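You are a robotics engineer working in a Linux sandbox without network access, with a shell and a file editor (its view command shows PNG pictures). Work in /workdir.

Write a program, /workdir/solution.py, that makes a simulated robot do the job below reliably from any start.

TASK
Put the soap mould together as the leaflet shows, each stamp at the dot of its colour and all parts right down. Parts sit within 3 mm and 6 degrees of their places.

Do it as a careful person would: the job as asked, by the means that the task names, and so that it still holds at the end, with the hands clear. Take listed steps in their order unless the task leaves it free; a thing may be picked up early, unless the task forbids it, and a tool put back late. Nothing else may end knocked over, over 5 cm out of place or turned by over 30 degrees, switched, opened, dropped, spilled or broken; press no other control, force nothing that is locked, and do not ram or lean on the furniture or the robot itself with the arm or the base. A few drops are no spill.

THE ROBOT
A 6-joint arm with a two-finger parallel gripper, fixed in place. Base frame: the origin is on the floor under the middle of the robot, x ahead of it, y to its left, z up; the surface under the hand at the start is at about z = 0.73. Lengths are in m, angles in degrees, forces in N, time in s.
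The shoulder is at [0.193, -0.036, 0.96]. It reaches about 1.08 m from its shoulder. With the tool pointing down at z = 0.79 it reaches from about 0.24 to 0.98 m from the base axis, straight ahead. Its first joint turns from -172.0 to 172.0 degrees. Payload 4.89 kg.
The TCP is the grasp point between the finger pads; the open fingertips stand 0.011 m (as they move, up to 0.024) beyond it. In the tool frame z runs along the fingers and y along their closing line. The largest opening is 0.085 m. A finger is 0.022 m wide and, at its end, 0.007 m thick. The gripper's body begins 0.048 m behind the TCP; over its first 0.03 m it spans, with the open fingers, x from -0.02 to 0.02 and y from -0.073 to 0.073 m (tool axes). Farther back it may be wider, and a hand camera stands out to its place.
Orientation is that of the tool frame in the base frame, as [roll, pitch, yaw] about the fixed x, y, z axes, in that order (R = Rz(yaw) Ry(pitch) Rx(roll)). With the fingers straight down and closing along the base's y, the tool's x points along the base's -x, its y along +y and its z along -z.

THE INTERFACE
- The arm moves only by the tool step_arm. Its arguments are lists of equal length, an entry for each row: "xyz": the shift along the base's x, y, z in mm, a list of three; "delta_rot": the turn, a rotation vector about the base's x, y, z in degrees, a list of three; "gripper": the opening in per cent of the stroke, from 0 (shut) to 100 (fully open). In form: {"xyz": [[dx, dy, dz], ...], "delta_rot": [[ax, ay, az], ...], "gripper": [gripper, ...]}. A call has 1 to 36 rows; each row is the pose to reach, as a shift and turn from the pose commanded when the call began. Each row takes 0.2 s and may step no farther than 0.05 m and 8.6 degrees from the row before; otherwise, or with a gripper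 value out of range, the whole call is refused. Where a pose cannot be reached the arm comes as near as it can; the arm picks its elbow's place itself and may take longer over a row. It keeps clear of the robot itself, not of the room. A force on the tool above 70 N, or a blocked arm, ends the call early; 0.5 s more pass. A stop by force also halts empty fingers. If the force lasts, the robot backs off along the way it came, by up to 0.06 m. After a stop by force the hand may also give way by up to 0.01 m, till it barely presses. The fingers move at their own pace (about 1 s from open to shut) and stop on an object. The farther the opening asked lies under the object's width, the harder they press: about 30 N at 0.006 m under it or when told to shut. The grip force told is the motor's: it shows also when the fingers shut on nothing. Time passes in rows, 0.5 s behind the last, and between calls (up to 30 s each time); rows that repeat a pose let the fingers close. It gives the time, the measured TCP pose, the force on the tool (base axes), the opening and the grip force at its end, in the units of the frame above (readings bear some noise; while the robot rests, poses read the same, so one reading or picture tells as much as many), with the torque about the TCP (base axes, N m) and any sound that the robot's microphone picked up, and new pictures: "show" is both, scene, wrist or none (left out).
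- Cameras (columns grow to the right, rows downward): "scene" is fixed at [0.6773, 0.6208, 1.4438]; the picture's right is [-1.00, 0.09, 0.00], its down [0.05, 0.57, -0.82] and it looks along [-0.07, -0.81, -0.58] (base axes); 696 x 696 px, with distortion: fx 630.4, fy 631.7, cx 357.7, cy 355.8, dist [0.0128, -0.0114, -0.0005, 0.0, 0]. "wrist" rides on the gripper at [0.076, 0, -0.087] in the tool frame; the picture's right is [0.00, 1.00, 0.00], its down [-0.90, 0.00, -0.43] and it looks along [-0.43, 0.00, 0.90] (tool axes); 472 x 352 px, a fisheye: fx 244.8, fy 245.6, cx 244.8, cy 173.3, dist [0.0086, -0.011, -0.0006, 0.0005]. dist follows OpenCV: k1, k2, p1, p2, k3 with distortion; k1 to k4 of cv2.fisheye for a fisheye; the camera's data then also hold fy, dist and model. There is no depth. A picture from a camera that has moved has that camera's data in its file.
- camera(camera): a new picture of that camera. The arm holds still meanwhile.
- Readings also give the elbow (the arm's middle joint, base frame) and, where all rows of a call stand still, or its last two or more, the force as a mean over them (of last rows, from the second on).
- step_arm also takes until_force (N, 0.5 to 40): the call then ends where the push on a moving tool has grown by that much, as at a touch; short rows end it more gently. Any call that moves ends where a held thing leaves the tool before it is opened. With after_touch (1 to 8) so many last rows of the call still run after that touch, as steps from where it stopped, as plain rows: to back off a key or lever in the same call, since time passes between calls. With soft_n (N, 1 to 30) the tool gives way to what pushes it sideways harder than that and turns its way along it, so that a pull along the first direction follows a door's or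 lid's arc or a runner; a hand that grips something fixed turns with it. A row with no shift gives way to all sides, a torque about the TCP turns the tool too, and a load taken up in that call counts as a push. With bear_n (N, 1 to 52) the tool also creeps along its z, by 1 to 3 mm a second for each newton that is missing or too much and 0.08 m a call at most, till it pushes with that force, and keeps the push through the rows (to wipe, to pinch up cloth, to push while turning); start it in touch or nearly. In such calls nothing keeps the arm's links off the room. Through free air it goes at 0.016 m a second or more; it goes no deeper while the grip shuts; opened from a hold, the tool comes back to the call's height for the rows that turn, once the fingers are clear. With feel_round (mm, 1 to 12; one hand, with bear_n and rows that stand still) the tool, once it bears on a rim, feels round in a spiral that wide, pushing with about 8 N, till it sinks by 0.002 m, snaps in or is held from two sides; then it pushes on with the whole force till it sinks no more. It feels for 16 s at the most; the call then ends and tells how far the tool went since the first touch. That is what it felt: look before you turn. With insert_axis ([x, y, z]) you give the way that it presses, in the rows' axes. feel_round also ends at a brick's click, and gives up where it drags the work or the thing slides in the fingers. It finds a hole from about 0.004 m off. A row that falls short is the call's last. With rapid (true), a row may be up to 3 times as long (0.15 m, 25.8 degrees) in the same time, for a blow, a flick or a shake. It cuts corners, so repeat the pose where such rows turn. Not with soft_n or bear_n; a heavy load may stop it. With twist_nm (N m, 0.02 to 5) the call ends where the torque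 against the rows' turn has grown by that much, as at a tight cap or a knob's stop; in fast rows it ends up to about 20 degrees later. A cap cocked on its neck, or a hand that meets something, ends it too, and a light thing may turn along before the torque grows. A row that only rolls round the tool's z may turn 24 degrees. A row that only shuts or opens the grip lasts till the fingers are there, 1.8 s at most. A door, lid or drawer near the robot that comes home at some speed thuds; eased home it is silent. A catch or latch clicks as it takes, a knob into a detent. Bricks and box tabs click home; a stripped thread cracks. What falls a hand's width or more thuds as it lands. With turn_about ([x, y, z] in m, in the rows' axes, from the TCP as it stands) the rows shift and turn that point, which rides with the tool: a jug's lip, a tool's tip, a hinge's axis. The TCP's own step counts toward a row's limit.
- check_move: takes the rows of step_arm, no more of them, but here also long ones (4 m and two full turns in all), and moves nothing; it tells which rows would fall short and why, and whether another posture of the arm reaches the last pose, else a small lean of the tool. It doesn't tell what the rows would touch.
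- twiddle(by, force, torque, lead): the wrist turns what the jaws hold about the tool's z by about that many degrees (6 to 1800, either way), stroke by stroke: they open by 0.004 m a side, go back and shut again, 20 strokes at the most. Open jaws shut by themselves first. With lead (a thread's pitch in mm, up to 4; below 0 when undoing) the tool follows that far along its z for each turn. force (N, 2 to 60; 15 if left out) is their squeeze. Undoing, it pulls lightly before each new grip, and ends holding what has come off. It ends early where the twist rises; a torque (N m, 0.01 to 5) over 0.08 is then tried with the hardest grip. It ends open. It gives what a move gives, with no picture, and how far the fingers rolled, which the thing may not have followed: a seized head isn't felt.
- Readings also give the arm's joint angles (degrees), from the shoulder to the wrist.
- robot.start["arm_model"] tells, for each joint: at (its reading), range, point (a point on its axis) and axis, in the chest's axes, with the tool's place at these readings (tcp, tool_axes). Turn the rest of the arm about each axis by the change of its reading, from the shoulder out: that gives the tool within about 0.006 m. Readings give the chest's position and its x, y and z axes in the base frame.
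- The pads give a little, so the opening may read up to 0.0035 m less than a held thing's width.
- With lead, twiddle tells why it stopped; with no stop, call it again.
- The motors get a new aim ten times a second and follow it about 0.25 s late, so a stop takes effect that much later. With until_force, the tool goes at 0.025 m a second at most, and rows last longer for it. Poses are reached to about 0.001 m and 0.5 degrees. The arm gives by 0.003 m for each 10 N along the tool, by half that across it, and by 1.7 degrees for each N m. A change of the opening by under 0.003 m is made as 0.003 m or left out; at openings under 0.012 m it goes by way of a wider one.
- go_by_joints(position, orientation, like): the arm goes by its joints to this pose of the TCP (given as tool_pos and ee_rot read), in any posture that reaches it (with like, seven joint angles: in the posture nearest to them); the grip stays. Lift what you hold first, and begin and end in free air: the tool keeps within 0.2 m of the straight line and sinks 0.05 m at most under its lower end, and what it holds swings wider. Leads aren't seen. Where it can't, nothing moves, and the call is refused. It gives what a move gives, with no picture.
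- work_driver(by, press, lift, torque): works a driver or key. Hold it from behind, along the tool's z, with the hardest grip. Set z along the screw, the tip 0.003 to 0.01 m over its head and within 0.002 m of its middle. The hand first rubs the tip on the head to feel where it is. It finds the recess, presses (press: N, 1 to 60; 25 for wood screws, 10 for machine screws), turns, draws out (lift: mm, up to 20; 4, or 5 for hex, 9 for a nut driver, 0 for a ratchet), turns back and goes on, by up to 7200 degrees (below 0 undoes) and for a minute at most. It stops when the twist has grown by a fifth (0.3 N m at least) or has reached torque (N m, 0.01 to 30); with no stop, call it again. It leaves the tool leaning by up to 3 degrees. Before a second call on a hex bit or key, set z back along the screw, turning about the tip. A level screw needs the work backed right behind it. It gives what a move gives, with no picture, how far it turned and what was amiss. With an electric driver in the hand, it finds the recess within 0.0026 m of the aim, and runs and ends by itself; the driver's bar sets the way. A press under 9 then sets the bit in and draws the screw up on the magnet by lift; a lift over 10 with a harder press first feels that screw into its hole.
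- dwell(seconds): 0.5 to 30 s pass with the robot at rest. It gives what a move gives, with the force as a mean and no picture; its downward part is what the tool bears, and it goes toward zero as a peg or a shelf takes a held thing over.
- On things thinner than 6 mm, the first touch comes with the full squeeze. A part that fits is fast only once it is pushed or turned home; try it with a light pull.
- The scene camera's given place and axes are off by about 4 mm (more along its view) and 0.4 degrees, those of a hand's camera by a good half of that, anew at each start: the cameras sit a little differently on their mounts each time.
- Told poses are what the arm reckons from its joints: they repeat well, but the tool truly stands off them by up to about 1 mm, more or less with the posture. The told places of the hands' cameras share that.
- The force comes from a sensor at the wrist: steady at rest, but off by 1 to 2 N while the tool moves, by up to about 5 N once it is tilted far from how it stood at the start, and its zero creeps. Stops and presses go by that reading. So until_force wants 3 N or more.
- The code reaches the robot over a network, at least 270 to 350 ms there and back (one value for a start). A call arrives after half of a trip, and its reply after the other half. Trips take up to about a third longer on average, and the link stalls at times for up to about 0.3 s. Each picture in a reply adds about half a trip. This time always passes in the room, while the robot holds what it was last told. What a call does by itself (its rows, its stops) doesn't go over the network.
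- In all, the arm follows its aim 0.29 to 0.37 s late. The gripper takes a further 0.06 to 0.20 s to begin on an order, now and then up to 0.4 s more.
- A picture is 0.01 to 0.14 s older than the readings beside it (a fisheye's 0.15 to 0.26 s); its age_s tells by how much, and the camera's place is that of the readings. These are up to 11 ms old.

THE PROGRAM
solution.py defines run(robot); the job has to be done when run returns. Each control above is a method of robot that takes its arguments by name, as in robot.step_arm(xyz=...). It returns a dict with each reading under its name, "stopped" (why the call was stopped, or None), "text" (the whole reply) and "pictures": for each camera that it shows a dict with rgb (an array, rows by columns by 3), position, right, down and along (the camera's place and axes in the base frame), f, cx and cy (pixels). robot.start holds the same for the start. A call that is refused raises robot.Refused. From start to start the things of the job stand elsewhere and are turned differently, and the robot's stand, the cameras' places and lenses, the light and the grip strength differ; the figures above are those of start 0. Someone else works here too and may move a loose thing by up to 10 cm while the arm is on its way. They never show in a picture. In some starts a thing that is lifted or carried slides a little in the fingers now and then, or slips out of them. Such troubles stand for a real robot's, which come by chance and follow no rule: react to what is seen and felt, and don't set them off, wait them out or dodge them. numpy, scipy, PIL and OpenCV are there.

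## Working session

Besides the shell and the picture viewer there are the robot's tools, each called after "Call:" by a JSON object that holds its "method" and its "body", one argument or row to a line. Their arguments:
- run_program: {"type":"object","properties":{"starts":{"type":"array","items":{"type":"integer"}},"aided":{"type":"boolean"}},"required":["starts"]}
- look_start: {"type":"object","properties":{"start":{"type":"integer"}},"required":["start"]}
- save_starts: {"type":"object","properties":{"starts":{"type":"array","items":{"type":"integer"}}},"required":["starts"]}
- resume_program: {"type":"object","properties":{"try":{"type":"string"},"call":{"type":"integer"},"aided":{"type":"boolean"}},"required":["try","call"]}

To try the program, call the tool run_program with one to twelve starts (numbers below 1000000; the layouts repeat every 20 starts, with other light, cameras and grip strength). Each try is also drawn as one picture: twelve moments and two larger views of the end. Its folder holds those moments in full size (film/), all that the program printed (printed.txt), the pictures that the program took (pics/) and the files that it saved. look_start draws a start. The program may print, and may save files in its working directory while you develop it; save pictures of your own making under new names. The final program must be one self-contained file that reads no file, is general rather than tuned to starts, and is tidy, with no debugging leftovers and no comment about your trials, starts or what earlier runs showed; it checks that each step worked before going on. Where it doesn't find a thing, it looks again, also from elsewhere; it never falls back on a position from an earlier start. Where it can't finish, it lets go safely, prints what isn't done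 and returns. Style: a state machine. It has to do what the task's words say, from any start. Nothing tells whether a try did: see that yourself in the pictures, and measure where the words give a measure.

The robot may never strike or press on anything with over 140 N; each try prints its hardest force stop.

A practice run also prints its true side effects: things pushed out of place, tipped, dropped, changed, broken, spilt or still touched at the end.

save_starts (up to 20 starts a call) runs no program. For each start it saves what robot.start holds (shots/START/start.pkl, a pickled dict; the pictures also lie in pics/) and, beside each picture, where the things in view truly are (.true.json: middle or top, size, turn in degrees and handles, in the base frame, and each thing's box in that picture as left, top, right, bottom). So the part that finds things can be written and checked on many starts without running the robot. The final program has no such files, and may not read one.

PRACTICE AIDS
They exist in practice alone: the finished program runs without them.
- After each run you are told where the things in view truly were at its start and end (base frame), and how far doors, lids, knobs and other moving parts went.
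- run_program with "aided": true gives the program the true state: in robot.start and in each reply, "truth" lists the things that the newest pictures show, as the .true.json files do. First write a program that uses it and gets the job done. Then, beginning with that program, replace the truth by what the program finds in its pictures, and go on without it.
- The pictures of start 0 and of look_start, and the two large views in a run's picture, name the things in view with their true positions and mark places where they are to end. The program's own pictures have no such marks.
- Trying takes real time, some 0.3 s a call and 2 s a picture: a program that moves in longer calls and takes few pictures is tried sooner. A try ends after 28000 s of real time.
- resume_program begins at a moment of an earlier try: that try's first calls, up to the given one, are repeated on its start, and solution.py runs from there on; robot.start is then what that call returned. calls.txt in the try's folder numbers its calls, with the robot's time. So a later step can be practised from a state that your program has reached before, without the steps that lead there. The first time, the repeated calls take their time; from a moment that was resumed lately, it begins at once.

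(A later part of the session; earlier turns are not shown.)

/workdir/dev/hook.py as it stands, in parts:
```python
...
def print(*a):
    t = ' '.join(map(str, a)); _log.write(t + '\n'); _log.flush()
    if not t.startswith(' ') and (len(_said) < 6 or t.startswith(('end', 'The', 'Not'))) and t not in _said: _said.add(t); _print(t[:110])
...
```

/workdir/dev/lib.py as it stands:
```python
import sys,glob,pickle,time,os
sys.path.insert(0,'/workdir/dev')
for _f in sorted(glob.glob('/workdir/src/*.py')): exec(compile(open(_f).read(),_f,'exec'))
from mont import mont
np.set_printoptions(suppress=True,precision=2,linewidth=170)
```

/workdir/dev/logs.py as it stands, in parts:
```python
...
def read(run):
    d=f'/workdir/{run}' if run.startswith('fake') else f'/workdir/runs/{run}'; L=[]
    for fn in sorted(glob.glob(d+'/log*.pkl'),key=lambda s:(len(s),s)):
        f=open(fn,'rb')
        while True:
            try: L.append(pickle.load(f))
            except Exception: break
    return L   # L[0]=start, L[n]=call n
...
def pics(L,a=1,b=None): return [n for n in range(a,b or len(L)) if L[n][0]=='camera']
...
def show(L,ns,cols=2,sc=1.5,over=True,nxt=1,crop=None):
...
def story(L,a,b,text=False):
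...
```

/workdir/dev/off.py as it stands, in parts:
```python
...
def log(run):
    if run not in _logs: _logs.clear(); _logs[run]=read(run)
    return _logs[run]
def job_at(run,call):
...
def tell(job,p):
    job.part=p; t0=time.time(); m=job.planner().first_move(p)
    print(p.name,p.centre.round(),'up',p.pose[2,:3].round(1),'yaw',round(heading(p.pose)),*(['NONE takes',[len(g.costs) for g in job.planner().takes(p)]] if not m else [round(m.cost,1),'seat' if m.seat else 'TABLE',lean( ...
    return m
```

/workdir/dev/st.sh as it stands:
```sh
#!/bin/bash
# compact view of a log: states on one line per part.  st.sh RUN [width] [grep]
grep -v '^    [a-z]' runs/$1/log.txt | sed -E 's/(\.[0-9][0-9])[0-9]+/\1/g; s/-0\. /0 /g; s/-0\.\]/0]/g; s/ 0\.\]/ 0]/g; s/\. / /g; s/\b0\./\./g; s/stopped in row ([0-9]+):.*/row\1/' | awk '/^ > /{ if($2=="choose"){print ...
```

```bash
cd /workdir && cat > /tmp/t.py <<'E'
exec(open('/workdir/dev/logs.py').read())
L=read('016_start58'); story(L,473,484); print(); story(L,538,600)
for n in (479,480): print(np.round(L[n][1]['xyz'],0)[[0,1,2,3,4,-1]].tolist(), np.round(L[n][1]['delta_rot'],0)[[0,-1]].tolist(), L[n][2]['ee_rot'])
show(L,[539,541,545,549,552,558,562,575,581],3,1.0)
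E
python3 /tmp/t.py | cut -c1-170
```

```text
473 pick 11 [ 21.2 -24.1 -31.6] {'until_force': 5.0} -> [ 21.6 -24.3 -31.8] F [-0.5, 0.3, 0.4] op 27.5 
474 pick pic est [882.4 -62.9 748.4] tilt 90.0 yaw 42 | true-est [ 8.6 -9.1 13.6] tilt 0 yaw 42.0
475 pick 2 [0. 0. 0.]  -> [-0.  -0.4  0. ] F [-0.5, 0.1, 0.9] op 12.0 
476 lift 4 [ 0. -0. 18.] {'until_force': 20} -> [ 0.  -0.1 17.7] F [-0.6, 0.4, -0.1] op 12.0 
477 lift 4 [-0.  -0.  94.4]  -> [ 0.4 -0.1 94.8] F [-0.5, 0.3, 0.0] op 12.0 
478 carr pic est [882.9 -63.3 860.9] tilt 90.0 yaw 41 | true-est [ 8.1 -8.7 13.1] tilt 0 yaw 42.0
479 carr 25 [-287.  -255.4  -28.9]  -> [-287.  -255.8  -29.4] F [-0.6, -0.3, 0.2] op 12.0 
480 carr 5 [  0.1   0.3 -73.4] {'until_force': 6.0} -> [  0.4   0.4 -68.2] F [-0.5, -0.5, 1.8] op 12.0 stopped in row 5: the for
481 reco 3 [-0.  -0.  72.8]  -> [-0.9  0.3 72.7] F [-0.2, -0.2, -0.4] op 12.0 
482 carr pic est [ 604.7 -324.9  847.9] tilt 0.1 yaw -135 | true-est [ -9.7   9.9 -12.9] tilt 90 yaw -135.0
483 carr 6 [119.4 111.   -8.3]  -> [120.4 111.4  -8.1] F [-0.6, 0.0, -0.6] op 12.0 

538 pick 4 [ -0.1  -0.6 -58.3] {'until_force': 6.0} -> [ -0.4  -0.9 -58.4] F [-0.6, 0.0, -0.5] op 27.9 
539 pick pic est [ 602.1 -313.   762.2] tilt 90.0 yaw 15 | true-est [-0.1  1.  -0.2] tilt 90 yaw -165.0
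540 pick 11 [  9.9 -37.9 -22.6] {'until_force': 5.0} -> [  9.8 -38.3 -22.2] F [-0.9, 0.6, -0.2] op 27.9 
541 pick pic est [ 602.  -313.1  762.2] tilt 90.0 yaw 15 | true-est [-0.   1.1 -0.2] tilt 90 yaw -165.0
542 pick 2 [0. 0. 0.]  -> [ 0.5 -0.5 -0.6] F [-0.8, 0.6, -0.1] op 12.0 
543 lift 4 [ 0.  0. 18.] {'until_force': 20} -> [-0.2  0.1 17.6] F [-0.3, 0.3, -1.0] op 12.0 
544 lift 4 [ 0.   0.  81.3]  -> [-0.1 -0.1 81.7] F [-0.2, 0.5, -0.8] op 12.0 
545 carr pic est [ 602.3 -313.5  860.9] tilt 90.2 yaw 15 | true-est [-0.3  0.5  1.1] tilt 90 yaw -165.0
546 carr 28 [237.1 -19.2   7.7]  -> [237.3 -19.4   7.4] F [0.0, -0.4, 0.3] op 12.0 
547 line pic est [ 835.8 -305.2  841.5] tilt 1.0 yaw -136 | true-est [-0.8  1.2  0.5] tilt 1 yaw 44.0
548 line 5 [  0.    1.  -20.4] {'until_force': 5.0} -> [ -0.2   1.4 -20.8] F [-0.5, -0.3, 0.7] op 12.0 
549 line pic est [ 834.9 -303.7  820.6] tilt 0.1 yaw -136 | true-est [-0.9  0.7  0.4] tilt 0 yaw 44.0
550 line 2 [ 0.4 -0.  -4.8] {'until_force': 5.0} -> [ 1.  -0.  -4.2] F [-0.4, -0.7, 0.4] op 12.0 
551 inse 2 [-0.6 -0.  -1. ]  -> [-0.6  0.4 -1. ] F [0.2, 0.0, 0.0] op 12.0 
552 inse 36 [  0.   -0.  -35.3] {'until_force': 5.0} -> [-0.2  0.  -4.3] F [-0.5, -0.2, 1.1] op 12.0 stopped in row 9: the for
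553 inse pic est [ 834.7 -303.7  810.8] tilt 0.1 yaw -136 | true-est [-0.7  0.7  1.2] tilt 0 yaw 44.0
554 inse 36 [ 0.5 -0.3 -3. ]  -> [ 1.3 -0.2 -0.6] F [-0.1, 0.2, 6.0] op 12.0 
555 inse 36 [  0.    0.  -35.6] {'until_force': 5.0} -> [ 0.2 -0.6 -1.2] F [-0.3, -0.2, 0.4] op 12.0 stopped in row 6: the for
556 inse pic est [ 835.7 -304.3  809.1] tilt 0.3 yaw -136 | true-est [-1.7  1.3  1.9] tilt 3 yaw 44.0
557 inse 36 [-0.5  0.3 -3. ]  -> [-0.8  1.  -0.4] F [0.0, 1.1, 5.6] op 12.0 
558 inse 36 [ -0.    0.  -35.2] {'until_force': 5.0} -> [ 0.1 -0.5 -1.6] F [-0.3, -0.7, 0.1] op 12.0 stopped in row 7: the for
559 inse pic est [ 834.8 -303.9  807.3] tilt 0.1 yaw -136 | true-est [-1.8  1.9  2.7] tilt 5 yaw 44.0
560 inse 36 [ 0.2 -0.1 -3. ]  -> [ 0.5 -0.3 -3.1] F [-0.3, -1.1, 0.9] op 12.0 
561 inse 36 [ -0.    0.  -35.9] {'until_force': 5.0} -> [  0.1  -0.8 -27.5] F [2.4, -2.6, 0.2] op 12.0 stopped in row 31: the fo
562 inse pic est [ 835.5 -304.9  776.9] tilt 0.2 yaw -135 | true-est [-1.5  1.9  3.1] tilt 5 yaw 45.0
563 refi 3 [ 0.  -0.  70.9]  -> [-0.5  0.6 71.2] F [-0.2, -1.0, 0.1] op 12.0 
564 refi 18 [ -67.7 -142.3   46.5]  -> [ -67.1 -142.1   46.6] F [0.1, 0.1, 0.6] op 12.0 
565 refi pic est [ 769.  -424.4  899.9] tilt 42.8 yaw 151 | true-est [ 0.  -0.6  4.1] tilt 47 yaw -29.0
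566 refi 7 [ 58.9 115.2   3.5]  -> [ 59.5 115.4   3.1] F [-0.6, -0.1, -0.2] op 12.0 
567 refi pic est [ 818.7 -330.4  898.5] tilt 1.9 yaw 135 | true-est [1.3 1.4 2.5] tilt 7 yaw -45.0
568 carr pic est [ 818.6 -330.2  899. ] tilt 1.9 yaw 135 | true-est [1.4 1.2 2. ] tilt 7 yaw -45.0
569 carr 17 [  9.   26.1 -57.2]  -> [  8.7  26.2 -58. ] F [0.1, -0.5, 0.6] op 12.0 
570 line pic est [ 835.5 -304.7  841.2] tilt 0.4 yaw -135 | true-est [-1.5  1.7  2.8] tilt 5 yaw 45.0
571 line 5 [  0.3   0.9 -20.6] {'until_force': 5.0} -> [  1.1   0.6 -20.6] F [-0.1, -0.4, 0.9] op 12.0 
572 line pic est [ 835.9 -304.4  821. ] tilt 0.3 yaw -135 | true-est [-1.9  2.4  3. ] tilt 5 yaw 45.0
573 line 2 [-0.5  0.6 -5.8] {'until_force': 5.0} -> [-0.6  0.6 -5.9] F [-0.1, 0.0, 0.9] op 12.0 
574 inse 2 [ 0.2  0.  -0.4]  -> [ 0.  -0.2 -1. ] F [-0.7, -0.3, 0.8] op 12.0 
575 inse 36 [  0.   -0.  -35.7] {'until_force': 5.0} -> [ 0.4 -0.2 -7.3] F [-0.1, -0.3, 1.1] op 12.0 stopped in row 13: the fo
576 inse pic est [ 835.3 -304.2  807.1] tilt 0.1 yaw -136 | true-est [-2.3  2.2  2.9] tilt 5 yaw 45.0
577 inse 36 [ 0.1  0.1 -3. ]  -> [ 1.   0.9 -0.6] F [0.0, -0.1, 6.3] op 12.0 
578 inse 36 [ -0.   -0.  -35.9] {'until_force': 5.0} -> [ 0.2 -0.2 -1.1] F [-0.2, -0.6, 0.6] op 12.0 stopped in row 6: the for
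579 inse pic est [ 835.7 -303.4  805.5] tilt 0.4 yaw -136 | true-est [-1.7  2.4  3.5] tilt 7 yaw 44.0
580 inse 36 [-0.7 -0.4 -3. ]  -> [ 0.1 -0.5 -0.6] F [1.6, 0.3, 5.8] op 12.0 
581 inse 36 [ -0.    0.  -35.8] {'until_force': 5.0} -> [-0.2  0.1 -0.3] F [-0.8, -0.6, 0.5] op 12.0 stopped in row 5: the for
582 inse pic est [ 835.9 -303.9  804.4] tilt 0.4 yaw -136 | true-est [-2.9  2.9  4.6] tilt 7 yaw 44.0
583 inse 36 [-0.4  0.1 -3. ]  -> [ 0.   0.5 -0.3] F [2.2, 0.9, 6.6] op 12.0 
584 inse 36 [  0.    0.  -35.5] {'until_force': 5.0} -> [ 0.5 -0.4 -0.7] F [-0.2, -0.4, 1.2] op 12.0 stopped in row 6: the for
585 inse pic est [ 835.5 -304.1  803.6] tilt 0.3 yaw -136 | true-est [-2.5  2.1  5.4] tilt 8 yaw 44.0
586 inse 3 [ 0.  -0.  10.7]  -> [-0.7  0.1 10. ] F [-1.1, -0.1, 0.9] op 12.0 
587 inse 2 [ 2.2 -1.7  0.9]  -> [ 1.9 -2.1  0.9] F [-1.1, -0.5, 0.2] op 12.0 
588 inse 36 [  0.    0.  -35.4] {'until_force': 5.0} -> [  0.4  -0.2 -12.5] F [0.0, -0.4, 1.7] op 12.0 stopped in row 18: the fo
589 inse pic est [ 836.8 -305.8  802.4] tilt 0.4 yaw -136 | true-est [-2.8  2.8  4.6] tilt 9 yaw 44.0
590 inse 36 [ 0.2  0.4 -3. ]  -> [ 0.7  0.9 -0.3] F [0.4, -0.3, 6.4] op 12.0 
591 inse 35 [  0.   -0.  -34.7] {'until_force': 5.0} -> [ 0.4 -0.4 -0.8] F [-0.9, 0.4, 0.5] op 12.0 stopped in row 5: the for
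592 inse pic est [ 837.6 -305.7  801.9] tilt 0.3 yaw -136 | true-est [-2.6  2.7  5.1] tilt 10 yaw 44.0
593 inse 36 [-0.5 -0.2 -3. ]  -> [-0.5  0.4 -0.4] F [1.0, 0.5, 5.1] op 12.0 
594 inse 35 [  0.   -0.  -34.3] {'until_force': 5.0} -> [ 0.2 -0.2 -0.1] F [-0.9, -0.3, 1.7] op 12.0 stopped in row 4: the for
595 inse pic est [ 837.3 -305.6  801.1] tilt 0.3 yaw -135 | true-est [-3.3  2.6  5.9] tilt 10 yaw 44.0
596 inse 36 [ 0.1 -0.2 -3. ]  -> [ 0.3  0.2 -0.8] F [1.1, 0.2, 4.6] op 12.0 
597 inse 33 [  0.   -0.  -32.7] {'until_force': 5.0} -> [ 0.  -0.1 -0.3] F [-0.6, -0.2, 0.9] op 12.0 stopped in row 4: the for
598 inse pic est [ 836.7 -305.4  800.2] tilt 0.3 yaw -135 | true-est [-2.7  3.4  5.8] tilt 11 yaw 45.0
599 inse 4 [ 0.  -0.  14.1]  -> [ 0.5  0.3 13.7] F [-0.2, 0.0, 0.4] op 12.0 
[[-8.0, -17.0, 1.0], [-16.0, -33.0, 1.0], [-25.0, -49.0, 1.0], [-34.0, -64.0, 1.0], [-43.0, -79.0, 1.0], [-287.0, -255.0, -29.0]] [[4.0, -4.0, -5.0], [86.0, -92.0, -125.0
[[0.0, 0.0, -14.0], [0.0, 0.0, -29.0], [0.0, 0.0, -44.0], [0.0, 0.0, -59.0], [0.0, 0.0, -73.0], [0.0, 0.0, -73.0]] [[0.0, -0.0, -0.0], [0.0, -0.0, -0.0]] [-179.8, 44.7, 1Traceback (most recent call last):
  File "/tmp/t.py", line 4, in <module>
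    show(L,[539,541,545,549,552,558,562,575,581],3,1.0)
    ~~~~^^^^^^^^^^^^^^^^^^^^^^^^^^^^^^^^^^^^^^^^^^^^^^^
  File "<string>", line 36, in show
  File "<string>", line 15, in view_of
KeyError: 'wrist'
```

View /workdir/dev/a.png

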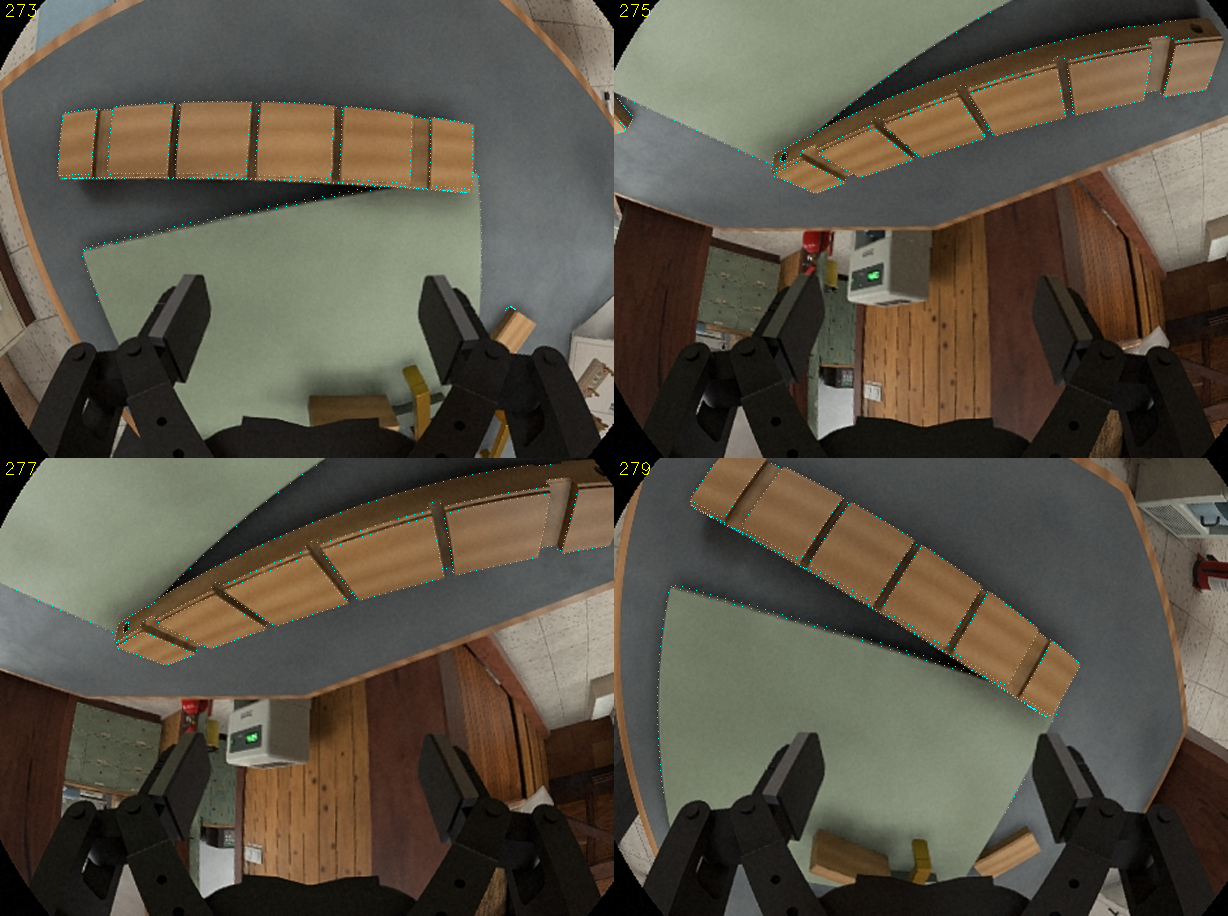

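```bash
cd /workdir && cat > dev/t_ins.py <<'E'
import sys,glob,re,collections
D=collections.defaultdict(list)
for pat in sys.argv[1:]:
  for fn in sorted(glob.glob(f'runs/{pat}*/log.txt')):
    cur=None; lean=''
    for l in open(fn):
        if l.startswith('   plan'): lean=re.search(r'lean \[(.*?)\]',l)[1].replace('.','').split()[1]
        if l.startswith(' >'):
            w=l.split(); cur=None
            if w[1]=='insert': cur=[]; D[' '.join(w[10:]).replace('purple ','').replace('green ','').replace('yellow ','').replace('pink ','')].append((fn[14:-8]+'/'+w[3],lean,cur))
        elif cur is not None and l.startswith('   in '): cur.append(float(l.split()[1]))
for k,v in D.items():
    one=[x for x in v if len(x[2])==1]
    print(k,len(v),'at once',len(one),'(leaning',sum(x[1]!='0' for x in one),')','in 2:',sum(len(x[2])==2 for x in v))
    if k in('short wall','divider'):
        for x in v:
            if len(x[2])>1: print('    ',x[0],'lean',x[1],x[2][:9])
    else:
        for x in v:
            if len(x[2])>2: print('    ',x[0],'lean',x[1],x[2][:9])
E
python3 dev/t_ins.py 014 015 016; grep -n "short wall wood" runs/016_start58/log.txt | head -8 | cut -c1-140
```

```text
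stamp 125 at once 86 (leaning 1 ) in 2: 16
     20/113 lean 0 [5.4, 2.2, 1.4, 1.7]
     22/88 lean 0 [1.8, 1.3, 0.6]
     23/84 lean 0 [3.4, 2.3, 2.1, 2.2]
     23/156 lean 0 [6.9, 6.7, 6.3, 6.3]
     24/121 lean 0 [2.4, 1.9, 2.0, 1.9]
     24/162 lean 0 [5.9, 3.5, 4.4, 4.1]
     25/83 lean 0 [2.8, 2.7, 2.5, 2.1]
     26/141 lean 0 [6.0, 2.5, 2.2, 1.8]
     27/127 lean 0 [8.0, 5.1, 7.7]
     27/232 lean 0 [5.7, 5.7, 6.8, 7.4]
     28/53 lean 0 [3.0, 3.1, 3.1, 2.4]
     29/83 lean 0 [2.3, 1.9, 3.4, 3.3]
     32/117 lean 0 [9.4, 8.1, 10.4, 9.9]
     32/138 lean 0 [7.8, 7.7, 7.6, 7.5]
     37/240 lean 0 [5.3, 3.1, 7.9, 1.7]
     46/120 lean 0 [2.7, 2.5, 2.5, 2.9]
     57/199 lean 0 [2.0, 1.5, 2.6, 0.6]
     59/226 lean 0 [1.7, 1.5, 1.2]
     59/311 lean 0 [2.2, 2.2, 2.2, 2.2]
     63/254 lean 0 [6.5, 2.3, 2.3, 2.0]
     63/473 lean 0 [6.1, 2.2, 1.8, 1.3]
     66/53 lean 0 [4.3, 1.6, 1.1]
     69/130 lean 0 [1.3, 1.2, 1.3, 1.0]
long wall 58 at once 3 (leaning 1 ) in 2: 38
     20/185 lean 0 [2.0, 1.8, 2.3, 1.9]
     24/335 lean 30 [3.1, 1.4, 1.4, 1.2]
     25/219 lean 15 [2.9, 1.9, 0.6]
     26/233 lean 0 [5.5, 3.5, 3.1, 3.0]
     28/186 lean 0 [2.9, 2.6, 0.0]
     31/181 lean 0 [3.9, 2.4, 2.2, 3.3]
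     31/202 lean 0 [4.1, 3.5, 4.9, 3.3]
     31/337 lean 30 [8.6, 8.7, 3.1, 1.4]
     33/185 lean 0 [2.6, 6.5, 1.9, -0.1]
     37/304 lean 0 [5.6, 7.5, 3.9, 3.5]
     37/325 lean 0 [4.5, 1.6, 1.1]
     37/363 lean 0 [3.7, 3.0, 0.0]
     38/278 lean 0 [3.5, 1.4, -0.1]
     49/333 lean 15 [4.7, 1.2, 1.1]
     53/224 lean 0 [7.4, 3.6, 3.1, 2.9]
     53/387 lean 30 [1.7, 1.5, 1.7, 1.5]
     63/548 lean 30 [4.3, 1.6, 0.8]
pin 105 at once 96 (leaning 1 ) in 2: 6
     22/306 lean 0 [54.8, 16.1, 1.0]
     23/333 lean 0 [53.7, 54.2, 54.4, 54.0, 54.4, 54.0, 54.1, 54.1, 53.8]
     25/253 lean 0 [52.6, 29.9, 7.3, 4.2]
short wall 51 at once 44 (leaning 2 ) in 2: 4
     21/594 lean 0 [36.4, -2.3]
     28/391 lean 0 [37.2, 0.3]
     35/376 lean 0 [37.5, 0.1]
     37/555 lean 0 [38.7, 35.3, 31.2, 35.4, 39.1, -1.1]
     58/550 lean 30 [39.0, 37.5, 36.0]
     58/573 lean 30 [35.3, 34.4, 32.6, 32.3, 31.1, 30.4, 29.5, 28.9, 29.8]
     63/702 lean 0 [39.6, -0.3]
divider 73 at once 60 (leaning 1 ) in 2: 3
     22/453 lean 0 [39.1, 9.4, 1.7]
     29/666 lean 0 [45.4, 46.0, 45.1, 45.6, 46.7, 47.5, 47.4, 47.4, 47.4]
     29/790 lean 0 [30.8, 31.7, 32.1, 32.5, 32.5, 31.9, 32.4, 32.1, 34.4]
     29/888 lean 0 [33.4, 32.9, 32.3, 30.9, 30.3, 30.7, 31.0, 29.3, 31.5]
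     29/991 lean 45 [40.4, 0.3]
     35/522 lean 0 [30.5, 34.7, 4.8]
     35/661 lean 0 [44.6, 44.6, 44.3, 41.6, 43.8, 37.7, 33.0, 30.6, 31.3]
     35/744 lean 0 [37.7, 24.3, 19.9, 20.1]
     35/782 lean 0 [11.6, 9.4, 9.0, 9.1]
     38/619 lean 0 [24.9, 24.6, 24.2, 23.7]
     49/585 lean 0 [22.3, -3.3]
     49/618 lean 0 [25.1, -3.4]
     69/660 lean 0 [12.2, 12.0, 11.8, 12.1]
yoke 43 at once 41 (leaning 0 ) in 2: 2
22:    short wall wood 581 0.6 credit 0.59 fresh 0.58 [1056.28 -268.96  748.69] [-0.02 -0.    1.  ] 5
23:    short wall wood 581 0.61 credit 0.49 fresh 0.63 [1057.63 -271.7   747.4 ] [-0.07  0.03  1.  ] 5
24:    short wall wood 581 0.56 credit 0.5 fresh 0.64 [1058.17 -273.34  746.89] [-0.13  0.05  0.99] 5
25:    short wall wood 611 0.58 credit 0.27 fresh 0.62 [901.01 -67.59 745.24] [-0.92 -0.1  -0.37] 5
26:    short wall wood 611 0.59 credit 0.26 fresh 0.61 [899.52 -67.34 746.49] [-0.92 -0.06 -0.37] 5
27:    short wall wood 611 0.53 credit 0.61 fresh 0.34 [884.04 -63.83 750.17] [0.04 1.   0.01] 5
327:    short wall wood 305 0.52 credit 0.67 fresh 0.5 [ 601.53 -310.47  762.82] [ 0.  1. -0.] 5
405:    short wall wood 473 0.18 credit 0.13 fresh 0.1 [ 830.77 -659.97  768.68] [-0.44  0.31  0.84] 2
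```

```bash
cd /workdir && dev/st.sh 016_start59 1500 "yoke" | head -5; cat > /tmp/t.py <<'E'
exec(open('/workdir/dev/off.py').read())
L=log('016_start59'); n=len(L)-4
j=job_at('016_start59',n)
for p in j.loose: tell(j,p)
ns=pics(L,n-8); show(L,ns[-4:],2,1.3)
print([ (t['name'],t['centre'],t['tilt'],t['yaw']) for t in L[ns[-1]][2]['truth'] if 'yoke' in t['name']])
E
python3 /tmp/t.py
```

```text
[choo 679] costs [2.7 24][insp 679]yoke  inspect .65 [825 -96 756.] [0 0 1.] plan 2.7 seat lean [0 0] [pick 683] near [.38 .99] near [.72 .99] grip 12.0 12.1 [-.5 .3 -.2 .2 0 -.3][lift 690] lift: the yoke slipped out of the fingers[reco 693][surv 693] bed .71 [.3 .1 0] found 2 17
[choo 718] costs [23 34.][insp 718]yoke  inspect .52 [1014 -240 735.] [-1 0 0] plan 22.3 TABLE lean [45 45.] [pick 722] near [.45 .97] near [.51 1] grip 10.0 10.0 [.3 .1 -.9 0 0 .1][lift 730][carr 732][set_ 735] down .3[insp 740]yoke  POOR .42 inspect .52 [291 -580 777.] [0 -1 0] plan 10.6 TABLE lean [30 60.] [pick 750] near [.34 1] near [.79 .98] grip 12.0 12.1 [-.5 0 .3 -.2 -.1 -.3][lift 757][carr 759][set_ 762] down -.2[insp 767]yoke  inspect .61 [659 -212 746.] [0 0 1.] plan 3.1 seat lean [0 0] [pick 773] near [.6 .97] near [.65 .96] grip 12.0 12.1 [-.3 0 -.2 .2 .1 .1][lift 781][carr 783][line 785] bed .69 [-.1 1 -.2] bed .69 [.1 -.2 .1][inse 789] in .7 [.5 .7 .1][veri 793] bed .68 [-.2 -.1 0] sits .7 [.39 0 .3] rival .75 [.68 -.47 .37] col .96
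[choo 799] costs [33.6][insp 799]yoke  inspect .68 [815 -106 747.] [1 0 0] inspect: no way to take the yoke[reco 803][surv 803] bed .66 [.5 -.3 .1] seat short wall None .23 found 2 17
[choo 827] costs [99][insp 827]yoke  inspect .73 [815 -106 748.] [1 0 0] inspect: no way to take the yoke[reco 831][surv 831] bed .63 [-.3 -.4 .1] found 2 17
[choo 855] costs [99][insp 855]yoke  inspect .8 [814 -106 748.] [1 0 0] inspect: no way to take the yoke[reco 859][surv 859] bed .66 [.2 .2 0] found 2 17
yoke [ 815. -107.  749.] up [1. 0. 0.] yaw 22 NONE takes [] 2.8s
[('brass yoke', [0.815, -0.106, 0.748], 90, -122.0), ('brass yoke', [0.664, -0.397, 0.786], 0, 45.0)]
```

View /workdir/dev/a.png

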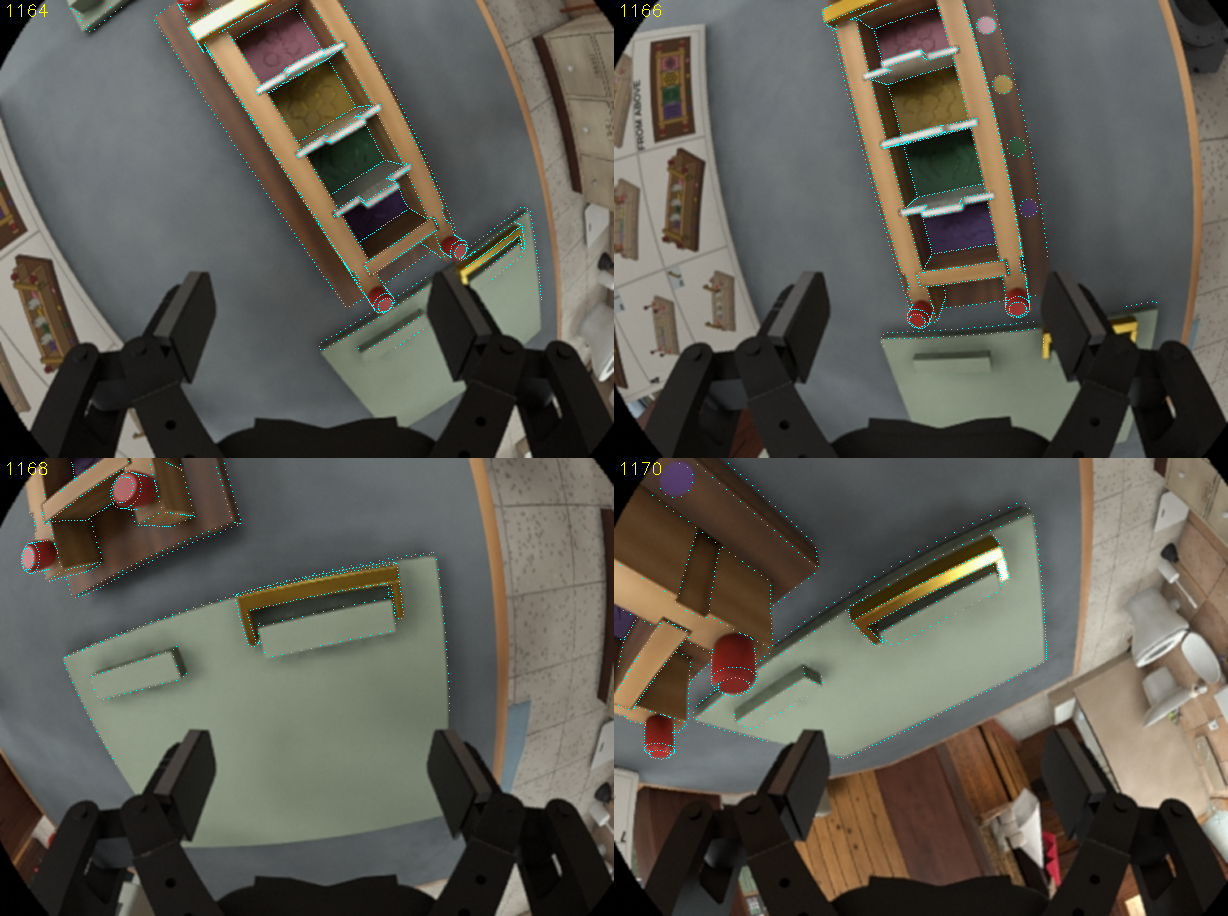

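```bash
cd /workdir; wc -l src/*; ls
```

```text
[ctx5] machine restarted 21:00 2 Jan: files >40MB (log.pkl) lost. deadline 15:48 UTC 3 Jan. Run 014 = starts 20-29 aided
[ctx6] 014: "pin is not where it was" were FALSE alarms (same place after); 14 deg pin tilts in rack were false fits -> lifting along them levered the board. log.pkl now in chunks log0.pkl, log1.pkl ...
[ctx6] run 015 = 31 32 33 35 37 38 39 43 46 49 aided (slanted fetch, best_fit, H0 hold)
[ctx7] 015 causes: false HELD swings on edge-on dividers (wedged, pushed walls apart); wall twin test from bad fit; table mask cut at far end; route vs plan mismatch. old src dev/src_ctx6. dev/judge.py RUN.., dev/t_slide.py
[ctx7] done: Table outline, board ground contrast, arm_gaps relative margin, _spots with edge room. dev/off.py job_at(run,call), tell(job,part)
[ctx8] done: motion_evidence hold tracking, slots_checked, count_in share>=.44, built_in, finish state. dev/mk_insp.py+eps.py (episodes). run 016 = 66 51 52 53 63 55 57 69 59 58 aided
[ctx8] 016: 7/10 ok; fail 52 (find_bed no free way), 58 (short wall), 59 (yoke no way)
    97 src/a_geometry.py
   171 src/b_shapes.py
   342 src/c_sight.py
   191 src/d_arm.py
   105 src/e_kit.py
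   300 src/f_find.py
   366 src/g_plan.py
   583 src/h_job.py
  2155 total
__pycache__
dev
fake
pics
runs
shots
solution.py
src
start0
```

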